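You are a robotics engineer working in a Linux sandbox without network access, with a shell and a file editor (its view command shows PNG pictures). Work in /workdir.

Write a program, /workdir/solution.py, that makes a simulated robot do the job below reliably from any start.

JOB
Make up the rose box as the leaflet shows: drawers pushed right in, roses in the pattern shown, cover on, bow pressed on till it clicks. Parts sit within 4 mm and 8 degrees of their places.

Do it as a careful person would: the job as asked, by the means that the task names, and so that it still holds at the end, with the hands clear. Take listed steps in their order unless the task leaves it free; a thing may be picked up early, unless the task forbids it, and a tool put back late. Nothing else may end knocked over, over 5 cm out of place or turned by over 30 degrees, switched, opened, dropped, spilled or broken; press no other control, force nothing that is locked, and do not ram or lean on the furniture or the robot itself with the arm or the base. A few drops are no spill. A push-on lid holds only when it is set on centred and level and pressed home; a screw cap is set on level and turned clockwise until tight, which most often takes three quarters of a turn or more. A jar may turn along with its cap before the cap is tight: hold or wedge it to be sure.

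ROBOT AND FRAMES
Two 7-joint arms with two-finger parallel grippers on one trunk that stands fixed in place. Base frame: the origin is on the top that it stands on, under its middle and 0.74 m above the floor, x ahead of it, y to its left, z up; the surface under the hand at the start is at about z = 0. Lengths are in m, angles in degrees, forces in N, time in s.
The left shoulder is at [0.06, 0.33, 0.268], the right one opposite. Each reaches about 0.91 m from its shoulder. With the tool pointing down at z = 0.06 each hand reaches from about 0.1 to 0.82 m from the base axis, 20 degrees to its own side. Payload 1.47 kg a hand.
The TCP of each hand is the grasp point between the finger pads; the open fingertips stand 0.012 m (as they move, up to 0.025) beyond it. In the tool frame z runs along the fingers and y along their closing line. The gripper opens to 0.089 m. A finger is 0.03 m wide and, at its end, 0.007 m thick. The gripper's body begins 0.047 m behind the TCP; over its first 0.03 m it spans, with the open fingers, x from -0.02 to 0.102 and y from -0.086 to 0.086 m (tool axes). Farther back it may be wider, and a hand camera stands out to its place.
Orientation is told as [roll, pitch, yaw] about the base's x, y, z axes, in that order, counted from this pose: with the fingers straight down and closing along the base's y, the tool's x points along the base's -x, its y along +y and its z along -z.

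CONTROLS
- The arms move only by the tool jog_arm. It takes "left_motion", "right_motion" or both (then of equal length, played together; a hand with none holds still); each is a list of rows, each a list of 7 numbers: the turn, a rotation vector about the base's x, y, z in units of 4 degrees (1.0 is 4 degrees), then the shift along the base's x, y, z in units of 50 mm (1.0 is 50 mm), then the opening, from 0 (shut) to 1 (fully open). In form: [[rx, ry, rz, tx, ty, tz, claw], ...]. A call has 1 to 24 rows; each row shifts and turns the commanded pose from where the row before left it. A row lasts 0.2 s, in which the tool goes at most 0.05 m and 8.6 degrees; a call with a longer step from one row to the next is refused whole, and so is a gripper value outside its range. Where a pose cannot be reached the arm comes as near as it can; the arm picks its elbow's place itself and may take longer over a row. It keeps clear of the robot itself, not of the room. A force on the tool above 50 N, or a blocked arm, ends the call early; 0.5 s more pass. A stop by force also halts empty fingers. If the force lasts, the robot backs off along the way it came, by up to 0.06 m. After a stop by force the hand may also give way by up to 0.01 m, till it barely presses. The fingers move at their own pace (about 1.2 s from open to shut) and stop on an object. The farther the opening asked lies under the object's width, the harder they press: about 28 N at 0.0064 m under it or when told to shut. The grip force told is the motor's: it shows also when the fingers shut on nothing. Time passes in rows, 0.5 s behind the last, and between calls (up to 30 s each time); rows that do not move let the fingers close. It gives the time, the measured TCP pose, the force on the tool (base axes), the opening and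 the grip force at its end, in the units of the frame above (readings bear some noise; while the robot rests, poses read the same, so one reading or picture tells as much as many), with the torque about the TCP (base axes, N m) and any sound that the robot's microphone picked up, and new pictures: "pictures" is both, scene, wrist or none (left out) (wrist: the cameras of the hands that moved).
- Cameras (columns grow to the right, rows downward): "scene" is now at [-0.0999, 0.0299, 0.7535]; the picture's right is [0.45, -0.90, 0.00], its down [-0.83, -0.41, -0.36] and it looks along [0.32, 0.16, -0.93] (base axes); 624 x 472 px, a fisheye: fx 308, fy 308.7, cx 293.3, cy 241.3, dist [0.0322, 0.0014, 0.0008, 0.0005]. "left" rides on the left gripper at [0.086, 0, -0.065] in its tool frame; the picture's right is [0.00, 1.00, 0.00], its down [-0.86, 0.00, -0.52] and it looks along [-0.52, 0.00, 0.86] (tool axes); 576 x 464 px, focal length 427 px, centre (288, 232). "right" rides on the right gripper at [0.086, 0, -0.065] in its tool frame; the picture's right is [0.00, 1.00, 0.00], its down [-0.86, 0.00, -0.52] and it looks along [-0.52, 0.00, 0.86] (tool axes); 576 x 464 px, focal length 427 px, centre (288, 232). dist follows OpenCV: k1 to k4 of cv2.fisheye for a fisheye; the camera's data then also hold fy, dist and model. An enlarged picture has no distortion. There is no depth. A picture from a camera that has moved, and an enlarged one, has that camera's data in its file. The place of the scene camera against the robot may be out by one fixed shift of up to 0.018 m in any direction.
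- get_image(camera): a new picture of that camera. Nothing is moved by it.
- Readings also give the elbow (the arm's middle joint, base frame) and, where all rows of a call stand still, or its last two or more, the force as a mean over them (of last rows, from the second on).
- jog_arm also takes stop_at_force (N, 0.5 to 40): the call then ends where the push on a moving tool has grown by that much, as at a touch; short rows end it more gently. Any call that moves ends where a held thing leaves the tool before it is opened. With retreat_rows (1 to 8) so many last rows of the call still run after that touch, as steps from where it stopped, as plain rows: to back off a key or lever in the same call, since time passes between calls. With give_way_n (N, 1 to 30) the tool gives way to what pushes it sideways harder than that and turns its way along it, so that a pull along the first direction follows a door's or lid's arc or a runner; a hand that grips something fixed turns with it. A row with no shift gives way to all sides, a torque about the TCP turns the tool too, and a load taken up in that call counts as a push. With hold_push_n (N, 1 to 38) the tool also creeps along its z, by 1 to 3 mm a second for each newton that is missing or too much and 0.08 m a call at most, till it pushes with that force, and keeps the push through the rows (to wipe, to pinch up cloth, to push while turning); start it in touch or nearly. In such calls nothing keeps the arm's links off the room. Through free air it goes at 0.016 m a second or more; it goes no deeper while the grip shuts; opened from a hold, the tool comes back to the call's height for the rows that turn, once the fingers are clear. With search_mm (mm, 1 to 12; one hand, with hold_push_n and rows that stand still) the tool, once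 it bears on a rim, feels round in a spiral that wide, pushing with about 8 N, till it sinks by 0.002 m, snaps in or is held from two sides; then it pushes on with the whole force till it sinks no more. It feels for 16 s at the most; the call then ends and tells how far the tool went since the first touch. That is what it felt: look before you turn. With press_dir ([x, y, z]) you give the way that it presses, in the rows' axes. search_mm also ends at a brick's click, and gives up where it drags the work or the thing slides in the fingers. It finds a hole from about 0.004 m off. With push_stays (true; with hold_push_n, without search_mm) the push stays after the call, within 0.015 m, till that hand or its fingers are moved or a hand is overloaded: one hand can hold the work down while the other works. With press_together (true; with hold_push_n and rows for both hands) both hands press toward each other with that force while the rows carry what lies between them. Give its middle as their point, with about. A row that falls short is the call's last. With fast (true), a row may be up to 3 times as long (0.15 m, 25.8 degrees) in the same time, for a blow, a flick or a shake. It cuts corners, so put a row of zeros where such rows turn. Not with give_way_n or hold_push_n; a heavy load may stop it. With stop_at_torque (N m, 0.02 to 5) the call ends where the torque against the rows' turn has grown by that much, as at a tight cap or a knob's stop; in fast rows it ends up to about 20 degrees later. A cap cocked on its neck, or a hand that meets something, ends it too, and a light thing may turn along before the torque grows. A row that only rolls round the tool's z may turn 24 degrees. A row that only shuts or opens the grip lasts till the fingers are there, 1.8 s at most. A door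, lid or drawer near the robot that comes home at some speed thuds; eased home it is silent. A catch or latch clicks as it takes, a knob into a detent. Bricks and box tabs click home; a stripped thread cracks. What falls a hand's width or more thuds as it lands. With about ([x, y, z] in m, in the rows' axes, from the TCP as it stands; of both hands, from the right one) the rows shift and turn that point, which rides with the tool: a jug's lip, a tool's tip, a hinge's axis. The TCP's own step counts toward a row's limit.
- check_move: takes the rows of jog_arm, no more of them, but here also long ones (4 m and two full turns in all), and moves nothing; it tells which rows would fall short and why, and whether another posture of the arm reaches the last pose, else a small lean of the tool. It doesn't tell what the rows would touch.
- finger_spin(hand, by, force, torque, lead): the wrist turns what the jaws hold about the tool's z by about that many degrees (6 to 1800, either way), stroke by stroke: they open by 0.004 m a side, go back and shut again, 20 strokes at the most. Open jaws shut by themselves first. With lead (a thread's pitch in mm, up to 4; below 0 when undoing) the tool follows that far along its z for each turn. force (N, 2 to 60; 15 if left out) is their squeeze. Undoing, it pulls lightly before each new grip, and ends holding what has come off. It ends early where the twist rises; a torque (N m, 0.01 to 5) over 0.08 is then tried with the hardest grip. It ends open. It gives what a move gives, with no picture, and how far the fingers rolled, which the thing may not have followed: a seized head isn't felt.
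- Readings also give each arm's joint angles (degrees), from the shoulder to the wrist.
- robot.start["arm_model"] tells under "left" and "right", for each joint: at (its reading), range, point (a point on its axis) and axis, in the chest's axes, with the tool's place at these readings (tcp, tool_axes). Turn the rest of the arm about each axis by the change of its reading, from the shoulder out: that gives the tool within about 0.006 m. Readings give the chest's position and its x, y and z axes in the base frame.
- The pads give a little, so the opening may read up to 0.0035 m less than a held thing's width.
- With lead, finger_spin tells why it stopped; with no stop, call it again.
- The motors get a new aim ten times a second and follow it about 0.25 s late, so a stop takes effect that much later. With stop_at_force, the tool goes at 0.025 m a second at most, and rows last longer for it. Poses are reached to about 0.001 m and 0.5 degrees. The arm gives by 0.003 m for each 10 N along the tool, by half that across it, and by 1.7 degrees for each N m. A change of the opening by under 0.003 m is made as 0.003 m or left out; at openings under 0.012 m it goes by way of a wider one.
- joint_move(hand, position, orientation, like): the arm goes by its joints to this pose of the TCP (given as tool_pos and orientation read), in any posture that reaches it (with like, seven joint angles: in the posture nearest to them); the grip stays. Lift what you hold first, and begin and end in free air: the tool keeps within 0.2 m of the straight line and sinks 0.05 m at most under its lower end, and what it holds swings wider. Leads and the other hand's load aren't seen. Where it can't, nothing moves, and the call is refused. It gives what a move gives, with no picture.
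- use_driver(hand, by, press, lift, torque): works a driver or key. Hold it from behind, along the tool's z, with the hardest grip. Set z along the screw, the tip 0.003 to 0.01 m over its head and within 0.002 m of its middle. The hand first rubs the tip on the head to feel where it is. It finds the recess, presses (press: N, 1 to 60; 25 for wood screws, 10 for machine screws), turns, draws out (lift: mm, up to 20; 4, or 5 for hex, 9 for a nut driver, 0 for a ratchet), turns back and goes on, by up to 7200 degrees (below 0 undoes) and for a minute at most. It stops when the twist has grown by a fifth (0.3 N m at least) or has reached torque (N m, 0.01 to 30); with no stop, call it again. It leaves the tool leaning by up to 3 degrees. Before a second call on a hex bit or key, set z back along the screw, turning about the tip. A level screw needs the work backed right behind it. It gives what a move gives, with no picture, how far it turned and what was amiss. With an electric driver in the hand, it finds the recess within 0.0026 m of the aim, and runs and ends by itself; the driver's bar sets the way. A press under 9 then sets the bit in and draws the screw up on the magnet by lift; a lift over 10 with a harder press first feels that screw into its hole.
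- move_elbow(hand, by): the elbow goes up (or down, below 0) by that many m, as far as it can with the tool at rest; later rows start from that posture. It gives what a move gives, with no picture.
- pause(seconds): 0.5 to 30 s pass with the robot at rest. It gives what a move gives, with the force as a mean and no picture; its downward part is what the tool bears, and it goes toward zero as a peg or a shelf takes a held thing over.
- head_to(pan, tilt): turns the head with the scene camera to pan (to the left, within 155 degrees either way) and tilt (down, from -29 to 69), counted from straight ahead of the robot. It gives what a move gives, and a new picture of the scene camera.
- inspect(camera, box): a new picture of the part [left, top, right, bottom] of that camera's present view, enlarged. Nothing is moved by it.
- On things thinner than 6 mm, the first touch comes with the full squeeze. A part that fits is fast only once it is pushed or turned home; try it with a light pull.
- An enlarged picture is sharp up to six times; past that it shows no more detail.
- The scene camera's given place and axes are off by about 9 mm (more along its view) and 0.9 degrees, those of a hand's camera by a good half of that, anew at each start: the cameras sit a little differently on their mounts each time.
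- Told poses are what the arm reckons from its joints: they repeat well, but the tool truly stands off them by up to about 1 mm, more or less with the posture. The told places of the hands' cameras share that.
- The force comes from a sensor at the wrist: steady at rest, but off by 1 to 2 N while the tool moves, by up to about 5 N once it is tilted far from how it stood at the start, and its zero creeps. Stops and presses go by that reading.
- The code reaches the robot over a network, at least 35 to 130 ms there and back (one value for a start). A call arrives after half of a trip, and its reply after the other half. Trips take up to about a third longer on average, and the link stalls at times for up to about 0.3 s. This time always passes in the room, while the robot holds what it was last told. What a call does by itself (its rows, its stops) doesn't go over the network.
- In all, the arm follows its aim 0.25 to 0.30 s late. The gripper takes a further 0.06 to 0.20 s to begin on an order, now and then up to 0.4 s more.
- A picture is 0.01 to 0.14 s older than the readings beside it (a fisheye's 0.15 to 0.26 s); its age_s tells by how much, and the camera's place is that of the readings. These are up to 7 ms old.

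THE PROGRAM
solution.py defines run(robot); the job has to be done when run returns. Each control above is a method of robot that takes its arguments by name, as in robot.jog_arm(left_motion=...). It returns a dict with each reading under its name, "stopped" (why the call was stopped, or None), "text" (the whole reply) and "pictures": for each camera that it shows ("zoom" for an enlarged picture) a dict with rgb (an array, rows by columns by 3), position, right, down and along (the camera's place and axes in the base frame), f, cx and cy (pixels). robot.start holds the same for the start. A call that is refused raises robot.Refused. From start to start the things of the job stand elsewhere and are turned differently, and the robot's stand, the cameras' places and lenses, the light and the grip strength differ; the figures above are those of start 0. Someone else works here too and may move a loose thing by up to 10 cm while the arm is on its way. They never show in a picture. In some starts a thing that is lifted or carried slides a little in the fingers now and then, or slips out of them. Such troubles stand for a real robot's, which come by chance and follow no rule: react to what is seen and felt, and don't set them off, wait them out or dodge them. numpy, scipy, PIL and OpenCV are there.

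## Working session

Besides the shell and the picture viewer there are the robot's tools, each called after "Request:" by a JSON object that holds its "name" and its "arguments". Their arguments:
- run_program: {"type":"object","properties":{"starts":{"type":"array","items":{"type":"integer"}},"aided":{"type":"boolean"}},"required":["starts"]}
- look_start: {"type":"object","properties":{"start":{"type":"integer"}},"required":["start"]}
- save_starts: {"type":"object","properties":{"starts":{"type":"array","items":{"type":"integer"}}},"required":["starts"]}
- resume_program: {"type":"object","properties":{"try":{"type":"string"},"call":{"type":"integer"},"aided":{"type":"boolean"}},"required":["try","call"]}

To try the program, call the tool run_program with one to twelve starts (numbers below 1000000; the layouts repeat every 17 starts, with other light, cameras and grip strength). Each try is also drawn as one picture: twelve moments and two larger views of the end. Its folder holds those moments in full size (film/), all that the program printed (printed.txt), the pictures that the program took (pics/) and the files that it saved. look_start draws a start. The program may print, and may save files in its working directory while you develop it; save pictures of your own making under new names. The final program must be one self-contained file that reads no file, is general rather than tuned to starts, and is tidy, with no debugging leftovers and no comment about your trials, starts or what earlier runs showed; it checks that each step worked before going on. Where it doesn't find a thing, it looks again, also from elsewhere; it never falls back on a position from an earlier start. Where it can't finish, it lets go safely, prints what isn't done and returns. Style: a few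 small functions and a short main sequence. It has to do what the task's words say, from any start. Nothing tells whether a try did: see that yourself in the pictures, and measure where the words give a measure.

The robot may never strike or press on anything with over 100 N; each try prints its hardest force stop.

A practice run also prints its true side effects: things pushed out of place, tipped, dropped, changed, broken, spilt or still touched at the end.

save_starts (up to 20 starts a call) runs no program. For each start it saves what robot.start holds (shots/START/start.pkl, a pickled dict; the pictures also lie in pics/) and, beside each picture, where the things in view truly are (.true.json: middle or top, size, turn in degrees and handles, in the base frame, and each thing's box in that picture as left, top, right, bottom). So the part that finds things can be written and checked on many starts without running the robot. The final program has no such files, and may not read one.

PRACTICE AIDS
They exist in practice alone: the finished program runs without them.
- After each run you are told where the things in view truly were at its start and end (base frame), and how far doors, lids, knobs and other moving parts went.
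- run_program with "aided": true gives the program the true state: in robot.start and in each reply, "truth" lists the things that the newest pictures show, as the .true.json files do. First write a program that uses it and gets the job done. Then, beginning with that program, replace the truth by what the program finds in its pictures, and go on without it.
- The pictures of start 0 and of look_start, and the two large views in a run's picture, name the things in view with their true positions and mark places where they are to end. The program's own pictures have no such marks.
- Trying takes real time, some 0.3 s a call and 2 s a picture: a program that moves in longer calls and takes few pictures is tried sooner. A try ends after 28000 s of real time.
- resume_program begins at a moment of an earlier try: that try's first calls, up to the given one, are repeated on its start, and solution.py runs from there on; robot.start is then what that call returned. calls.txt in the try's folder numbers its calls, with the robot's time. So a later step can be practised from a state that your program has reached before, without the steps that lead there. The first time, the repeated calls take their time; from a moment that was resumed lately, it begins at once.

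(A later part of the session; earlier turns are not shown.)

View /workdir/tmp/a.png

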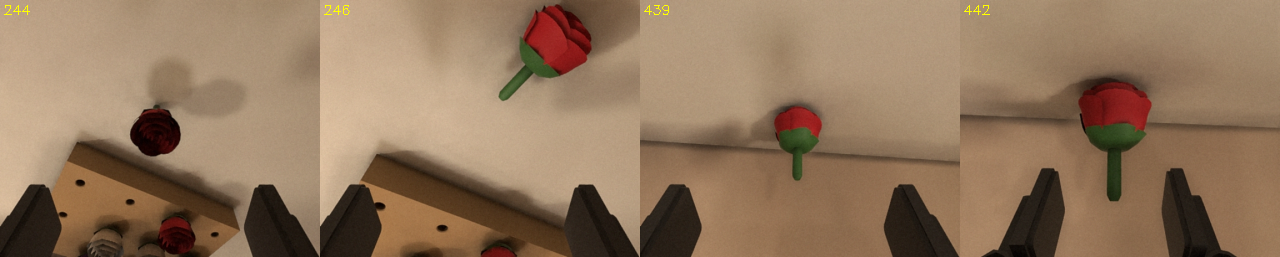

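```bash
cd /workdir && wc -l src/* && cat src/00_head* src/16_things*
```

```text
    56 src/00_head.py
   166 src/10_geometry.py
   145 src/15_camera.py
   323 src/16_things.py
   115 src/17_table.py
   379 src/20_arm.py
   256 src/30_survey.py
   297 src/40_handling.py
   265 src/50_fitting.py
   167 src/60_room.py
   119 src/90_main.py
  2288 total
"""Make up the rose box: drawers in, roses in the leaflet's pattern, cover on, bow clicked on.

Lengths are in metres and angles in degrees. A thing's yaw turns its own axes about the base's z;
the box has its long side along its own x and its drawer slots toward its own -y.
"""
from collections import Counter
from contextlib import contextmanager
from copy import copy
from dataclasses import dataclass, field, replace
from functools import lru_cache
from heapq import heappop, heappush
from itertools import islice, product

import cv2
import numpy as np
from scipy import ndimage, optimize
from scipy.spatial.transform import Rotation

# The leaflet's pattern from above, back row first, with the drawers toward the viewer.
PATTERN = [["red", "white", "purple", "red"],
           ["white", "purple", "red", "white"],
           ["purple", "red", "white", "purple"]]

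# The parts.
BOX_HALF, FOAM_HALF, RIM_Z, FOAM_Z = np.array([0.106, 0.081]), np.array([0.102, 0.077]), 0.066, 0.074
HOLES = np.array([[x, y, FOAM_Z] for y in (0.05, 0, -0.05) for x in (-0.075, -0.025, 0.025, 0.075)])
SLOTS_X, SLOT_Z = (-0.05, 0.05), 0.003
DRAWER_HALF, DRAWER_Z, KNOB = np.array([0.028, 0.05]), 0.029, 0.013
HEAD_RADIUS, HEAD_TO_TOP, HEAD_TO_TIP = 0.02, 0.0165, 0.046
COVER_Z, PEG_Z, BOW_RADIUS = 0.0535, 0.074, 0.036
RACK_HALF, RACK_Z, STEM = np.array([0.08, 0.109]), 0.034, 0.027

# The sixteen seats in the box: what goes there, and where in the box's axes. The roses' are numbered as the holes.
SEATS = [(colour, hole + [0, 0, HEAD_TO_TIP - STEM]) for colour, hole in zip(sum(PATTERN, []), HOLES)]
SEATS += [("drawer", (x, DRAWER_HALF[1] - BOX_HALF[1], SLOT_Z)) for x in SLOTS_X]
SEATS += [("cover", (0, 0, RIM_Z)), ("bow", (0, 0, RIM_Z + COVER_Z))]
COVER, BOW = 14, 15
STAGES = {"drawers": (12, 13), "back row": range(4), "middle row": range(4, 8), "front row": range(8, 12),
          "cover": (COVER,), "bow": (BOW,)}

# The robot.
SHOULDER = {"left": np.array([0.06, 0.33, 0.268]), "right": np.array([0.06, -0.33, 0.268])}
JOINT_SIGN = {"left": np.array([-1, 1, -1, 1, -1, 1, -1]), "right": np.ones(7)}
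JOINT_RANGE = np.array([[-135, -75, -105, 3, -110, -45, -170], [135, 112, 105, 177, 110, 165, 170]])  # as used
UPPER_ARM, FOREARM = np.array([0.0525, 0, 0.293]), np.array([-0.0775, 0, 0.3425])
WRIST = np.array([-0.076, 0, 0.2468])
CAMERA_PLACE, CAMERA_TILT = np.array([0.086, 0, -0.065]), 31.0
FULL_GAP, FINGER_HALF = 0.0888, 0.015
LEAST_ROOM = 0.485  # that the shoulders need to each side; no wall stands nearer
WORST_COST = 9.0  # moves that cost more are not made
UP = np.array([0, 0, 1.0])
MIDDLE = np.array([0.33, 0.18, 0])  # of the part of the table that is searched


class Trouble(Exception):
    """A step did not work out."""


# ---------------------------------------------------------------- things

def disc(x, y, *rings):
    """Points on level circles, each given as (radius, z)."""
    circle = turn("Z", np.arange(0, 360, 15))[:, :, 0]
    return np.concatenate([radius * circle + [x, y, z] for radius, z in rings])


def slab(x, y, half, *heights):
    return np.array([[x + sx * half[0], y + sy * half[1], z] for sx in (-1, 1) for sy in (-1, 1) for z in heights])


def frame(channel, half, width, z):
    """The four sides of a level rim."""
    return [(channel, slab(*sign * way * (half - width), np.where(way, width, half), z))
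            for way in np.eye(2) for sign in (-1, 1)]


def rose_shape(colour):
    return [("green", disc(0, 0, (0.002, -HEAD_TO_TIP), (0.0033, -0.044), (0.0033, -0.019))),
            ("green", disc(0, 0, (0.005, -0.02), (0.012, -0.016), (0.0152, -0.011))),
            (colour, disc(0, 0, (0.0155, -0.011), (0.0198, -0.001), (0.0195, 0.008), (0.012, HEAD_TO_TOP)))]


COLOURS = ("red", "white", "purple")
NAMES = {"drawer": "drawer", "cover": "cover", "bow": "bow", **{colour: colour + " rose" for colour in COLOURS}}
SHEET = turn("Y", 30.5) @ np.array([[0, 0, 1], [0, 1, 0], [1, 0, 0]])  # from (up the leaflet, to its left, 0)

# What each kind looks like: convex parts in its own axes, each with the channel that shows it.
SHAPES = {
    "box": [("foam", slab(0, 0, FOAM_HALF, RIM_Z, FOAM_Z))],
    "veiled box": [("dim", np.r_[slab(0, 0, FOAM_HALF, FOAM_Z), slab(0, 0, (0.09, 0.065), 0.1)])],
    "drawer": [("pink", disc(0, -0.0222, (0.018, 0.025))), ("lilac", disc(0, 0.0222, (0.018, 0.025))),
               *frame("cream", DRAWER_HALF, 0.0012, DRAWER_Z)],
    "cover": frame("copper", BOX_HALF - 0.0011, 0.0016, COVER_Z),
    "peg": [("peg", disc(0, 0, (0.0062, PEG_Z - 0.003), (0.0062, PEG_Z - 0.001)))],
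    "bow": [("yellow", disc(0, 0, (BOW_RADIUS, 0.001), (BOW_RADIUS - 0.002, 0.01)))],
    "rack": [("brown", slab(0, 0, RACK_HALF, 0, RACK_Z))],
    "leaflet": [("ink", part @ SHEET.T) for part in (
        slab(0.0425, -0.101, (0.0315, 0.041), 0), disc(0.048, 0.098, (0.036, 0)), disc(0.126, 0.147, (0.03, 0)),
        disc(0.125, 0.048, (0.028, 0)), slab(0.116, -0.052, (0.026, 0.049), 0))],
    **{colour: rose_shape(colour) for colour in COLOURS},
}

# What room each kind takes: blocks in its own axes, each as (middle, half sizes, radius).
BODIES = {
    "box": [((0, 0, 0), (*BOX_HALF, FOAM_Z), 0)],
    "drawer": [((0, 0, 0), (*DRAWER_HALF, DRAWER_Z), 0), ((0, -0.056, 0.015), (0, 0, 0), 0.007)],
    "cover": [((0, 0, 0), (*BOX_HALF, COVER_Z), 0), ((0, 0, 0.06), (0, 0, 0.007), 0.007)],
    "bow": [((0, 0, 0), (0.022, 0.022, 0), 0.013), ((0, 0, 0), (0, 0, 0.018), 0.012)],
    "rack": [((0, 0, 0), (*RACK_HALF, RACK_Z), 0)],
    "lane": [((0, 0, 0), (0.04, 0.064, DRAWER_Z), 0)],
    **dict.fromkeys(COLOURS, [((0, 0, 0), (0, 0, 0), HEAD_RADIUS), ((0, 0, -0.03), (0, 0, 0.012), 0.0035)]),
}

# How well a match must score in a close picture to count as the thing.
LEAST_SCORE = {"rack": 0.32, "cover": 0.2, "drawer": 0.32, "bow": 0.45, "red": 0.5, "purple": 0.5, "white": 0.42}


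@dataclass(eq=False)
class Thing:
    """Something on the table. Its place is the middle of its foot, or of its head for a rose."""
    kind: str
    pos: np.ndarray
    axes: np.ndarray = field(default_factory=lambda: np.eye(3))
    score: float = 0.0
    filled: set = field(default_factory=set)  # of the box: the seats that have their parts
    ajar: dict = field(default_factory=dict)  # of the box: by how much drawers still stand out of their seats

    yaw = property(lambda self: heading(self.axes[:, 0]))
    tilt = property(lambda self: np.degrees(np.arccos(self.axes[2, 2].clip(-1, 1))))
    is_rose = property(lambda self: self.kind in COLOURS)

    def place(self, points):
        return self.pos + np.asarray(points) @ self.axes.T

    def local(self, points):
        return (points - self.pos) @ self.axes

    def turned(self, angle):
        return replace(self, axes=turn("Z", angle) @ self.axes)

    def moved(self, shift):
        return replace(self, pos=self.pos + shift)

    def carried(self, pos, axes):
        """The thing, given in the axes of a pose, in the base frame."""
        return replace(self, pos=pos + axes @ self.pos, axes=axes @ self.axes)

    def seen_from(self, pos, axes):
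        """The thing in the axes of a pose."""
        return self.carried(-pos @ axes, axes.T)

    def seat(self, number):
        """The part that belongs in one of the box's seats, as it sits there."""
        return Thing(SEATS[number][0], self.place(SEATS[number][1]), self.axes)

    def contents(self):
        return [self.seat(number) for number in self.filled]

    def open_seats(self, seats):
        return [number for number in seats if number not in self.filled]

    def parts(self):
        if COVER in self.filled:
            return Thing("veiled box", self.pos, self.axes).parts() + self.seat(COVER).parts()
        heads = [(None, part.parts()[-1][1]) for part in self.contents() if part.is_rose]
        planted = self.is_rose and self.tilt < 1 and self.pos[2] > 0.05  # its stem is in a hole
        return [(channel, self.place(points)) for channel, points in SHAPES[self.kind][int(planted):]] + heads

    def channels(self):
        return {channel for channel, _ in self.parts() if channel}

    def solids(self):
        if self.kind == "leaflet":
            return [Block(self.place(SHEET @ [0.148, 0, 0]), (0.152, 0.21, 0.003), self.axes @ SHEET)]
        berth = 0.007 if self.is_rose and self.pos[2] < 0.05 else 0  # a loose rose topples or rolls at a touch
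        own = [Block(self.place(middle), half, self.axes, radius + berth) for middle, half, radius in BODIES[self.kind]]
        return own + [solid for part in self.contents() for solid in part.solids()[:1 if part.is_rose else 2]]

    def balls(self):
        """The thing itself as balls, kept off the level it stands on."""
        if self.is_rose:
            return placed(np.array([[0, 0, 0, HEAD_RADIUS - 0.003], [0, 0, -0.035, 0.003]]), self.pos, self.axes)
        (_, half, radius), *others = BODIES[self.kind]
        plan = lattice(np.add(half[:2], radius) - 0.008, 0.025)
        levels = [np.c_[plan + z * UP, np.full(len(plan), 0.008)] for z in np.arange(0.016, max(half[2], 0.02), 0.027)]
        return placed(np.vstack(levels + [[*middle, radius] for middle, _, radius in others if middle[2]]),
                      self.pos, self.axes)


# ---------------------------------------------------------------- finding things in pictures

def edges(image):
    """Positive just inside the bright parts of an image, negative just outside."""
    return -cv2.Laplacian(cv2.GaussianBlur(image, (0, 0), 1.5), cv2.CV_32F)


def draw(view, thing, z, count, step):
    """How a thing would look on a level grid round it, for each of its channels."""
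    images = {channel: np.zeros((2 * (2 * count + 1),) * 2, np.uint8) for channel in thing.channels()}
    toward = view.eye - thing.pos
    for channel, points in sorted(thing.parts(), key=lambda part: (part[0] is None, part[1].mean(0) @ toward)):
        cells = 2 * ((view.onto(points, z) - thing.pos)[:, 1::-1] / step + count) + 0.5
        hull = cv2.convexHull(np.round(16 * cells).astype(np.int32))
        for name, image in images.items():
            cv2.fillConvexPoly(image, hull, 255 * (name == channel), cv2.LINE_8, 4)
    return {name: cv2.resize(image / np.float32(255), None, fx=0.5, fy=0.5, interpolation=cv2.INTER_AREA)
            for name, image in images.items()}


def search(views, guesses, reach, step, count=1):
    """Slides the guesses for a thing over the views by up to reach, and gives the best matches.

    The guesses share their x and y. A match scores 1 if all its outline is there.
    """
    first = guesses[0]
    points = np.concatenate([points for guess in guesses for _, points in guess.parts()])
    z, span = points[:, 2].mean(), int(reach / step) + 1
    size = int(max(abs(view.onto(points, z) - first.pos)[:, :2].max() for view in views) / step) + 6
    grid = square(at_height(first.pos, z), span + size, step)
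    seen = [cv2.erode(view.sample("seen", grid), np.ones((5, 5))) for view in views]
    maps = [{name: edges(view.sample(name, grid)) * mask for name in first.channels()}
            for view, mask in zip(views, seen)]
    scores, weights = np.zeros((len(guesses), 2 * span + 1, 2 * span + 1), np.float32), np.zeros(len(guesses))
    for (i, guess), (view, shown) in product(enumerate(guesses), zip(views, maps)):
        for name, image in draw(view, guess, z, size, step).items():
            scores[i] += cv2.matchTemplate(shown[name], image, cv2.TM_CCORR)
            weights[i] += (edges(image) * image).sum()
    shifts = square(np.zeros(3), span, step)
    odds = np.array([0.85 if 100 < guess.tilt < 170 or guess.tilt > 10 and guess.pos[2] > 0.04 else 1
                     for guess in guesses])  # a rose seldom rests on its rim, or lies on top of something
    scores *= (odds / np.sqrt(weights * weights.mean()))[:, None, None].astype(np.float32)
    best, matches = scores.max(0), []
    for _ in range(count):
        row, column = np.array(np.unravel_index(best[1:-1, 1:-1].argmax(), (2 * span - 1,) * 2)) + 1
        i = scores[:, row, column].argmax()
        between = [np.clip((high - low) / max(2 * (2 * middle - low - high), 1e-6), -0.5, 0.5) for low, middle, high in
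                   (scores[i, row - 1:row + 2, column], scores[i, row, column - 1:column + 2])]
        matches.append(replace(guesses[i].moved(shifts[row, column] + step * np.r_[between, 0]),
                               score=float(scores[i, row, column] * np.sqrt(weights.mean() / weights[i]))))
        best[norm(shifts - shifts[row, column]) < 0.03] = -1
    return matches


def find(view, thing, reach, yaws, count=1):
    """The best matches for a thing, at any of the yaws and anywhere within reach."""
    return search([view], [thing.turned(yaw) for yaw in yaws], reach, 0.003, count)


def refine(views, thing, reach=0.025):
    """A thing's place and yaw, from a guess that is within a few degrees."""
    spread = np.arange(-6, 7) * {"bow": 0, "peg": 0, "drawer": 3}.get(thing.kind, 1)
    rough = search(views, [thing.turned(angle) for angle in np.unique(spread)], reach, 0.002)[0]
    fine = search(views, [rough.turned(angle) for angle in np.unique(spread / 5)], 0.004, 0.0008)[0]
    return replace(fine, score=rough.score)


def rose_poses(colour, place, floor, step=20):
    """A rose that stands at a place, with its stem in the floor if that is raised, and tipped ones."""
    ways = range(0, 360, 10 if floor > RACK_Z else step)  # on the foam, only its stem shows that a rose lies
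    return [Thing(colour, at_height(place, max(floor - STEM, 0) + HEAD_TO_TIP))] + [
        Thing(colour, at_height(place, floor + 0.019), turn("ZY", way, tilt))
        for tilt, way in [*product((80, 135), ways), (180, 0)]]


def refine_rose(views, rose, floor):
    """A rose's colour, place and tilt, from a guess at its place; floor(place) is the height under it."""
    lies = int(rose.tilt > 10 and rose.pos[2] > FOAM_Z)  # on the foam it would seem to stand if its stem were hidden
    rose = search(views, rose_poses(rose.kind, rose.pos, floor(rose.pos))[lies:], 0.028, 0.002)[0]
    red, purple, green = (np.mean([view.sample(name, square(rose.pos, 8, 0.002)) for view in views])
                          for name in ("red", "purple", "green"))
    colour = "white" if max(red, purple) < 0.15 * (1 - green) else "red" if red > purple else "purple"
    rough = search(views, rose_poses(colour, rose.pos, floor(rose.pos))[lies:], 0.015, 0.002)[0]
    nods = [0] if rough.tilt < 1 else [0, 11] if rough.tilt < 100 else range(-24, 25, 12)
    turns = [0] if rough.tilt < 1 else np.arange(-3, 4) * (4 if rough.tilt < 170 else 26)
    guesses = [replace(rough, axes=turn("Z", angle) @ rough.axes @ turn("Y", nod))
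               for angle, nod in product(turns, nods)]
    return replace(search(views, guesses, 0.005, 0.0013)[0], score=rough.score)


def find_holes(view, box):
    """The holes of the foam that show empty, as {number: place}."""
    found = {}
    for number, hole in enumerate(box.place(HOLES)):
        grid = square(hole - 0.0015 * UP, 44, 0.0005)
        light = view.sample("light", grid)
        foam = view.sample("foam", grid) * view.sample("seen", grid) > 0.5
        if foam.mean() < 0.25:
            continue
        labels, count = ndimage.label(light < 0.55 * np.median(light[foam]))
        for blob in (labels == label for label in range(1, count + 1)):
            if not 130 < blob.sum() < 480:
                continue
            middle = grid[blob].mean(0)
            away = norm(grid - middle)
            ring = (away > 0.0065) & (away < 0.008)
            if norm(middle - hole) < 0.014 and away[blob].max() < 0.0068 and foam[ring].mean() > 0.7:
                found[number] = middle
    return found


def fit_to_holes(box, holes):
    """The box moved onto its holes as found; they set its yaw too where they lie far enough apart."""
    model, found = box.place(HOLES[list(holes)]), np.array(list(holes.values()))
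    a, b = (points[:, 0] - points[:, 0].mean() + 1j * (points[:, 1] - points[:, 1].mean()) for points in (model, found))
    box = box.turned(np.angle((b * a.conj()).sum(), deg=True) if abs(a).max() > 0.04 else 0)
    return box.moved(at_height((found - box.place(HOLES[list(holes)])).mean(0), 0))


def fit_mount(camera, misses, extras=0):
    """Sets a camera's mount, and gives some extra unknowns, so that misses(extras) in pixels are least."""
    def errors(x):
        camera.mount = x[:7]
        return np.r_[np.ravel(misses(x[7:])), 0.4 * x[:7] / np.repeat([0.01, 0.005, 0.006], [3, 3, 1])]

    x = optimize.least_squares(errors, np.r_[camera.mount, np.zeros(extras)], loss="soft_l1", x_scale=0.01).x
    camera.mount = x[:7]
    return x[7:]


def calibrate(camera, sightings, box):
    """Makes a hand camera's sightings (view, hole numbers, pixels) of the box agree; gives the box."""
    def posed(x):
        return box.moved(at_height(x, 0)).turned(np.degrees(x[2]))

    def misses(x):
        holes = posed(x).place(HOLES - 0.0015 * UP)
        return np.concatenate([view.pixels(holes[numbers]) - pixels for view, numbers, pixels in sightings])

    return posed(fit_mount(camera, misses, 3))


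def align(view, things):
    """Makes the scene camera show things at the places where the hands' cameras have found them."""
    pairs = [(thing, search([view], [thing], 0.035, 0.002)[0]) for thing in things]
    pairs = [(thing.pos, view.pixels(match.pos)) for thing, match in pairs if match.score > 0.3]
    fit_mount(view.camera, lambda _: [view.pixels(place) - pixel for place, pixel in pairs])


def slot_evidence(view, box):
    """Above 0 if the box's front shows dark slots, below 0 if it shows a plain wall, else 0."""
    def light(x, half):
        along = np.linspace(x - half, x + half, 9)
        patch = box.place([[[u, -BOX_HALF[1], z] for u in along] for z in (0.026, 0.03, 0.033)])
        return np.median(view.sample("light", patch)) if view.sample("seen", patch).mean() > 0.7 else np.nan

    if unit(view.eye - box.place([0, -BOX_HALF[1], 0.03])) @ -box.axes[:, 1] < 0.24:
        return 0.0
    return float(np.nan_to_num(0.82 - np.mean([light(x, 0.022) for x in SLOTS_X]) / light(0, 0.014)).clip(-0.3, 0.3))


def find_stem_tip(view, rose):
    """The end of a held rose's stem, a stem's length from the head and near where it should be; None if unseen."""
    ahead = rose.place([0, 0, -0.034])
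    ray = unit(ahead - view.eye)
    along = unit(np.cross(np.cross(ray, -rose.axes[:, 2]), ray))
    cells = square(np.zeros(3), 70, 0.0004)
    grid = ahead + cells[..., :1] * along + cells[..., 1:2] * np.cross(ray, along)
    green = cv2.morphologyEx(np.uint8(view.sample("green", grid) > 0.4), cv2.MORPH_OPEN, np.ones((4, 4)))
    labels, count = ndimage.label(cv2.morphologyEx(green, cv2.MORPH_CLOSE, np.ones((7, 7))))
    sizes = np.bincount(labels[:, 45:96].ravel(), minlength=count + 1)[1:]
    if not count or sizes.max() < 60:
        return None
    stem = grid[labels == sizes.argmax() + 1]
    lengths = stem @ along
    ray = unit(stem[lengths > lengths.max() - 0.003].mean(0) - view.eye)
    points = view.eye + np.arange(0.08, 0.2, 0.0002)[:, None] * ray
    misses = ((norm(points - rose.pos) - HEAD_TO_TIP + 0.0005) / 0.0015) ** 2
    return points[(misses + (norm(points - rose.place([0, 0, -HEAD_TO_TIP])) / 0.005) ** 2).argmin()]


def cover_twist(view, cover, hinge):
    """By how much a held cover has turned about its peg, by its rim, which may also hang low or tip about a hinge."""
    rim = lattice(BOX_HALF - 0.0011, 0.004)
    rim = rim[(abs(rim[:, :2]) > BOX_HALF - 0.002).any(1)]
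    yaws, nods, sags = np.array(list(product(np.arange(-40, 40.1, 0.5), range(-4, 5, 2), np.arange(-2, 8) * 0.0015))).T
    axes = Rotation.from_rotvec(nods[:, None] * hinge, degrees=True).as_matrix() @ turn("Z", yaws) @ cover.axes
    points = cover.pos + (COVER_Z - sags[:, None, None]) * UP + rim @ axes.transpose(0, 2, 1)
    scores = (view.sample("rim", points) * view.sample("seen", points)).sum(1)
    return yaws[(scores - 0.6 * abs(yaws).clip(0, 4) - 0.08 * abs(yaws) - 0.3 * abs(nods) - 80 * abs(sags)).argmax()]
```

```bash
cd /workdir && cat src/40_handling*
```

```text
# ---------------------------------------------------------------- taking and putting down

@dataclass
class Grip:
    """How things of a kind are held."""
    point: tuple  # between the fingers' ends, in the thing's axes
    depth: float  # of that point beyond the TCP
    wide: float  # the gap that clears the thing
    tight: float  # the gap that is asked for to hold it
    width: tuple  # least and most of the gap that holds it
    lift: float  # the height that frees it from where it stands
    spins: range  # turns about its own z that leave it the same


GRIPS = {
    "drawer": Grip((0, -0.033, 0.017), 0.016, 0.071, 0.0495, (0.0525, 0.06), 0.05, range(1)),
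    "cover": Grip((0, 0, 0.064), 0.018, 0.04, 0.004, (0.008, 0.018), 0.07, range(0, 360, 180)),
    "bow": Grip((0, 0, 0.019), 0.018, 0.045, 0.008, (0.013, 0.032), 0.04, range(0, 360, 30)),
    **dict.fromkeys(COLOURS, Grip((0, 0, 0), 0.02, 0.05, 0.0266, (0.0288, 0.039), 0.055, range(0, 360, 15))),
}


def open_gap(thing):
    """The gap that clears a thing; on the box, the fingers have to pass between the roses."""
    return 0.042 if thing.is_rose and thing.pos[2] > FOAM_Z else GRIPS[thing.kind].wide


def seats_for(thing, seats):
    return [seat for seat in seats if SEATS[seat][0] == thing.kind]


def lean(axes):
    return np.degrees(np.arccos(np.clip(-axes[2, 2], -1, 1)))


def grip_pose(thing, axes):
    grip = GRIPS[thing.kind]
    return thing.place(grip.point) - grip.depth * axes[:, 2], axes


def holds(thing):
    """The ways in which a thing can lie in the hand, each with a cost; the cheapest first."""
    if thing.is_rose:
        nods = range(-60, 61, 15) if thing.tilt < 10 else range(-170, 171, 10)
        angles = [(0.02 * abs(nod) + 0.6 * (nod > 0), 0, nod) for nod in nods]
    else:
        yaws = {"drawer": (90, -90), "cover": range(0, 180, 36), "bow": [0]}[thing.kind]
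        nods = (0, 12, -12, 24, -24) if thing.kind == "drawer" else (0, 14, -14)
        angles = [(0.06 * abs(nod), yaw, nod) for nod, yaw in product(nods, yaws)]
    model = Thing(thing.kind, np.zeros(3))
    return [(cost, model.seen_from(*grip_pose(model, tool_axes(yaw, nod)))) for cost, yaw, nod in sorted(angles)]


def tool_pose(held, goal):
    """Where the tool is when what it holds is at a goal."""
    axes = goal.axes @ held.axes.T
    return goal.pos - axes @ held.pos, axes


def tool_poses(held, goal, slope=0.2):
    """The same for each spin that leaves the thing as it is, as far as the fingers point down and close about level."""
    poses = (tool_pose(held, replace(goal, axes=goal.axes @ turn("Z", spin))) for spin in GRIPS[goal.kind].spins)
    return [(pos, axes) for pos, axes in poses if lean(axes) < 68 and abs(axes[2, 1]) < slope]


def looking_down(axes):
    """Tool axes to look with before a grip: its own, or more upright ones if the camera would look along the table."""
    if axes[2, 0] > -0.1:
        return [axes]
    return [tool_axes(heading(-axes[:, 0]), nod) for nod in ((0,) if axes[2, 0] > -0.45 else (0, -18))]


def take_moves(arm, held, thing):
    grip, moves = GRIPS[thing.kind], []
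    target, distance = {"cover": (thing.pos + 0.05 * UP, 0.3), "drawer": (thing.pos + 0.02 * UP, 0.22)}.get(
        thing.kind, (thing.place(grip.point), 0.2))
    skews = (0, 12, -12, 24, -24) if 45 < thing.tilt < 145 else [0]  # a lying rose turns as the fingers shut
    for (_, square_axes), skew in product(tool_poses(held, thing, 0.2 + 0.32 * (thing.tilt > 45)), skews):
        pos, axes = grip_pose(thing, turn("Z", skew) @ square_axes)
        cost = 0.06 * abs(skew) + 0.03 * max(lean(axes) - 45, 0) + 4 * abs(axes[2, 1])
        for rank, sighting in enumerate(looking_down(axes)):
            poses = [aimed(sighting, target, distance), (pos + 0.04 * UP, axes), (pos, axes)]
            moves.append(Move(arm, poses, cost + 0.5 * rank, open_gap(thing), lift=grip.lift + 0.04))
    return moves


def can_take(arms, thing, ignore):
    return any(best_move(take_moves(arm, held, thing), ignore) for (_, held), arm in product(holds(thing), arms))


def put_moves(arm, held, goal):
    grip = GRIPS[goal.kind]
    return [Move(arm, [(pos + height * UP, axes) for height in (grip.lift + 0.04, 0.012, 0)], 0, grip.wide, held)
            for pos, axes in tool_poses(held, goal)]


@dataclass
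class Plan:
    """An arm takes a thing so that it lies in the hand in a way that suits a goal."""
    cost: float
    arm: Arm
    thing: Thing
    held: Thing
    goal: object


def can_carry(taking, putting):
    """Whether the arm has a way from the end of one move to the start of the next, with the other arm at its rest."""
    arm, other, (pos, axes) = copy(taking.arm), copy(taking.arm.other), taking.poses[-1]
    lifted = inverse(arm.side, pos + taking.lift * UP, axes)
    arm.other, arm.held = other, putting.held
    arm.readings = other.readings = {**arm.readings, other.side + "_joint angles": other.rest_joints,
                                     arm.side + "_joint angles": lifted[norm(lifted - taking.postures[0]).argmin()]}
    return bool(arm.route(putting.postures, []))


def plans(arms, thing, goals, moves_to, ignore=()):
    """Plans to take a thing to one of the goals, where moves_to(arm, held, goal) are the moves that put it there."""
    ignore = [thing, *ignore]
    for (cost, held), arm in product(holds(thing), sorted(arms, key=lambda arm: norm(thing.pos - SHOULDER[arm.side]))):
        suits = any(moves_to(arm, held, goal) for goal in goals)
        taking = suits and best_move(take_moves(arm, held, thing), ignore)
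        for goal in goals if taking else ():
            putting = best_move(moves_to(arm, held, goal), ignore)
            if putting and (thing.kind != "cover" or can_carry(taking, putting)):
                yield Plan(cost + taking.cost + putting.cost, arm, thing, held, goal)


def good_plan(options, enough=2.2):
    """The first of the plans that is cheap enough, a bar that drops with each one; else the cheapest, or None."""
    best = None
    for count, option in enumerate(options):
        best = option if best is None or option.cost < best.cost else best
        if best.cost < enough + 0.3 * count:
            break
    return best


def hover(plan):
    """Brings the open fingers just above a thing, looking twice on the way; gives the thing as it is seen."""
    arm, thing, table = plan.arm, plan.thing, plan.arm.table
    move = begin(take_moves(arm, plan.held, thing), [thing])
    if not move:
        raise Trouble(f"there is no way to a {NAMES[thing.kind]}")
    arm.set_gap(FULL_GAP)
    seen = sight(table, [arm.view()], thing)
    if seen and seen.kind == thing.kind and norm((seen.pos - thing.pos)[:2]) < 0.015:
        swivel = wrap(seen.yaw - thing.yaw, 180) * (thing.kind == "drawer" or 10 < thing.tilt < 150)
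        pos, axes = grip_pose(seen, turn("Z", swivel) @ move.poses[-1][1])
        hand = placed(hand_balls(FULL_GAP), pos + 0.04 * UP, axes)
        if clearance(hand, STAND).min() < 0.03 or clearance(hand, table.solids([thing])).min() < 0.012:
            arm.set_gap(move.gap)
        arm.go(pos + 0.04 * UP, axes)
        close = search([arm.view()], [replace(seen, kind="peg") if seen.kind == "cover" else seen], 0.02, 0.0012)[0]
        _say('hover', _err(seen), (close.pos - seen.pos).round(4), round(close.score, 2))
        if close.score > 0.2 and norm(close.pos - seen.pos) < 0.008:
            return table.update(thing, seen.moved((close.pos - seen.pos) * (0.5 if axes[2, 0] > -0.3 else 0)))
    raise Trouble(f"a {NAMES[thing.kind]} is not where it was")


def take(plan):
    """Takes a thing and lifts it; tells if it did, as the thing may turn out to lie otherwise."""
    arm, grip, thing = plan.arm, GRIPS[plan.thing.kind], hover(plan)
    pos, axes = grip_pose(thing, arm.axes)
    if thing.axes[:, 2] @ plan.thing.axes[:, 2] < 0.9:
        arm.go(arm.pos + 0.05 * UP)
        return False
    arm.set_gap(open_gap(thing))
    if arm.feel(pos, axes, force=4, expected=0.004) and 0.004 < arm.pos[2] - pos[2] < 0.008:  # a finger grazes it
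        arm.feel(pos, axes, force=8)
    if arm.pos[2] > pos[2] + 0.004:
        raise Trouble(f"the fingers met something above a {NAMES[thing.kind]}")
    if not grip.width[0] < arm.set_gap(grip.tight) < grip.width[1]:
        arm.set_gap(open_gap(thing))
        raise Trouble(f"the fingers missed a {NAMES[thing.kind]}")
    arm.table.things.remove(thing)
    axes = arm.axes.T @ thing.axes
    axes = plan.held.axes if thing.kind == "drawer" else turning(axes[:, 2], axes[:, 2] * [1, 0, 1]) @ axes
    point = (thing.place(grip.point) - arm.pos) @ arm.axes * [1, 0, 1]
    arm.held = replace(thing, pos=point - axes @ grip.point, axes=axes)
    arm.go(arm.pos + grip.lift * UP, step=0.012)
    arm.go(arm.pos + 0.04 * UP)
    return True


def put_down(arm, goal):
    """Sets what the hand holds on the table; tells if the arm found a way there, and the place free."""
    move = begin(put_moves(arm, arm.held, goal))
    if not move:
        return False
    pos, axes = move.poses[-1]
    if arm.feel(pos - 0.004 * UP, axes) and arm.pos[2] > pos[2] + 0.015:
        arm.table.reserved.append(goal)
        arm.go(*move.poses[0])
        return False
    arm.release(GRIPS[goal.kind].wide)
    arm.table.things.append(goal)
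    arm.go(arm.pos + 0.09 * UP, step=0.015)
    return True


def tipped(rose, tilt):
    return [Thing(rose.kind, 0.02 * UP, turn("ZY", way, tilt)) for way in range(0, 360, 45)]


def resting_poses(thing):
    """How a thing can rest on the table, at the origin. A rose lies."""
    if thing.is_rose:
        return tipped(thing, 100 if thing.tilt > 120 else 80)
    yaws = {"drawer": range(0, 360, 45), "cover": (0, 45, 90, 135, thing.yaw), "bow": [0]}[thing.kind]
    return [Thing(thing.kind, np.zeros(3)).turned(yaw) for yaw in yaws]


def spots(table, thing, models, near):
    """Poses for a thing on bare table, well apart from each other; roomy ones near a point and in easy reach first."""
    places = lattice((0.25, 0.6), 0.02) + [0.36, 0.05, 0]
    options = []
    for model in models:
        room = table.free_room(placed(model.balls(), places, np.eye(3)), [thing], 0.015)
        costs = 4 * norm(places - near) + 8 * (abs(places[:, 0] - 0.375) - 0.125).clip(0)
        costs += 20 * (0.08 - room).clip(0) + 25 * (0.03 - room).clip(0) + 3 * (room < 0.008)
        options += [(cost, model.moved(place)) for cost, place in zip(costs[room > 0.003], places[room > 0.003])]
    given = []
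    for _, spot in sorted(options, key=lambda option: option[0]):
        if all(norm(spot.pos - other.pos) > 0.07 or abs(spot.axes - other.axes).max() > 0.9 for other in given):
            given.append(spot)
            yield spot


def relays(bench, thing, onward):
    """Plans that take a thing to bare spots; with onward, their costs include taking it from there to its seat."""
    table, arms = bench.table, bench.free_arms
    seats = seats_for(thing, table.box.open_seats(range(len(SEATS))))[:1]
    for spot in islice(spots(table, thing, resting_poses(thing), at_height(thing.pos + table.box.pos, 0) / 2), 24):
        plan = good_plan(plans(arms, thing, [spot], put_moves))
        rest = plan and onward and good_plan(plans(arms, spot, seats, seat_moves, [thing]), 4)
        if rest or plan and not onward:
            yield replace(plan, cost=plan.cost + (rest.cost if rest else 0))


def set_aside(bench, thing, onward=True, worst=np.inf):
    """Moves a thing to a bare spot; tells if there was a way to, at less than a cost."""
    plan = can_take(bench.free_arms, thing, [thing]) and good_plan(relays(bench, thing, onward), 7 if onward else 4)
    if not plan or plan.cost > worst:
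        return False
    _say('set aside', _err(thing), plan.arm.side, plan.goal.pos.round(2), round(plan.cost, 1), round(lean(plan.held.axes * -1)))
    if take(plan) and not put_down(plan.arm, plan.goal):
        unload(plan.arm)
    return True


def unload(arm):
    """Puts what the hand holds on a bare spot; a rose is set on its rim or stood up only if it can't be laid down."""
    thing, near = arm.load, at_height(arm.table.box.pos, 0)
    choices = [resting_poses(thing)]
    if thing.is_rose:
        choices = [tipped(thing, tilt) for tilt in (80, 100, 115, 140)] + [[Thing(thing.kind, HEAD_TO_TIP * UP)]]
    for models in choices:
        models = [model for model in models if tool_poses(arm.held, model)]
        if any(put_down(arm, spot) for spot in islice(spots(arm.table, thing, models, near), 60)):
            return
    raise Trouble(f"there is no room to put the {NAMES[thing.kind]} down")


def nudge_moves(table, arms, thing, shift):
    """Moves that bring shut fingers down beside a thing and push it along."""
    way, balls = unit(shift), thing.balls()
    behind = ((balls[:, :3] - thing.pos) @ way - balls[:, 3]).min()
    start = at_height(thing.pos, table.floor(thing.pos) + 0.012) + (behind - 0.024) * way
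    for arm, yaw, nod in product(arms, range(0, 360, 90), (0, 15, -15, 30, -30)):
        axes = tool_axes(heading(way) + yaw, nod)
        tips = (start + 0.1 * UP, start, start + shift + 0.012 * way)
        yield Move(arm, [(tip - 0.022 * axes[:, 2], axes) for tip in tips], 0.02 * abs(nod) + 0.5 * (yaw % 180 == 0), 0)


def nudge(table, arms, thing):
    """Pushes a thing that can't be taken toward where it can."""
    def cost(shift):
        return 8 * norm(shift) + 40 * max(0.05 - table.free_room(thing.moved(shift).balls(), [thing]), 0)

    ways = [turn("Z", thing.yaw + angle)[:, 0] for angle in range(0, 360, 90 if thing.kind == "drawer" else 30)]
    shifts = sorted((length * way for way, length in product(ways, (0.04, 0.08, 0.12))), key=cost)
    shifts = (shift for shift in shifts if table.can_slide(thing, shift))
    shifts = list(islice((shift for shift in shifts if best_move(nudge_moves(table, arms, thing, shift), [thing])), 6))
    if not shifts:
        raise Trouble(f"a {NAMES[thing.kind]} is out of reach")
    shift = next((shift for shift in shifts if can_take(arms, thing.moved(shift), [thing])), shifts[0])
    _say('nudge', _err(thing), shift.round(3), len(shifts))
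    move = begin(nudge_moves(table, arms, thing, shift), [thing])
    if move:
        arm, (start, axes), (end, _) = move.arm, *move.poses[1:]
        arm.set_gap(0)
        if not arm.feel(start, axes):
            arm.feel(end, axes, force=6)
            table.update(thing, thing.moved(shift))
```

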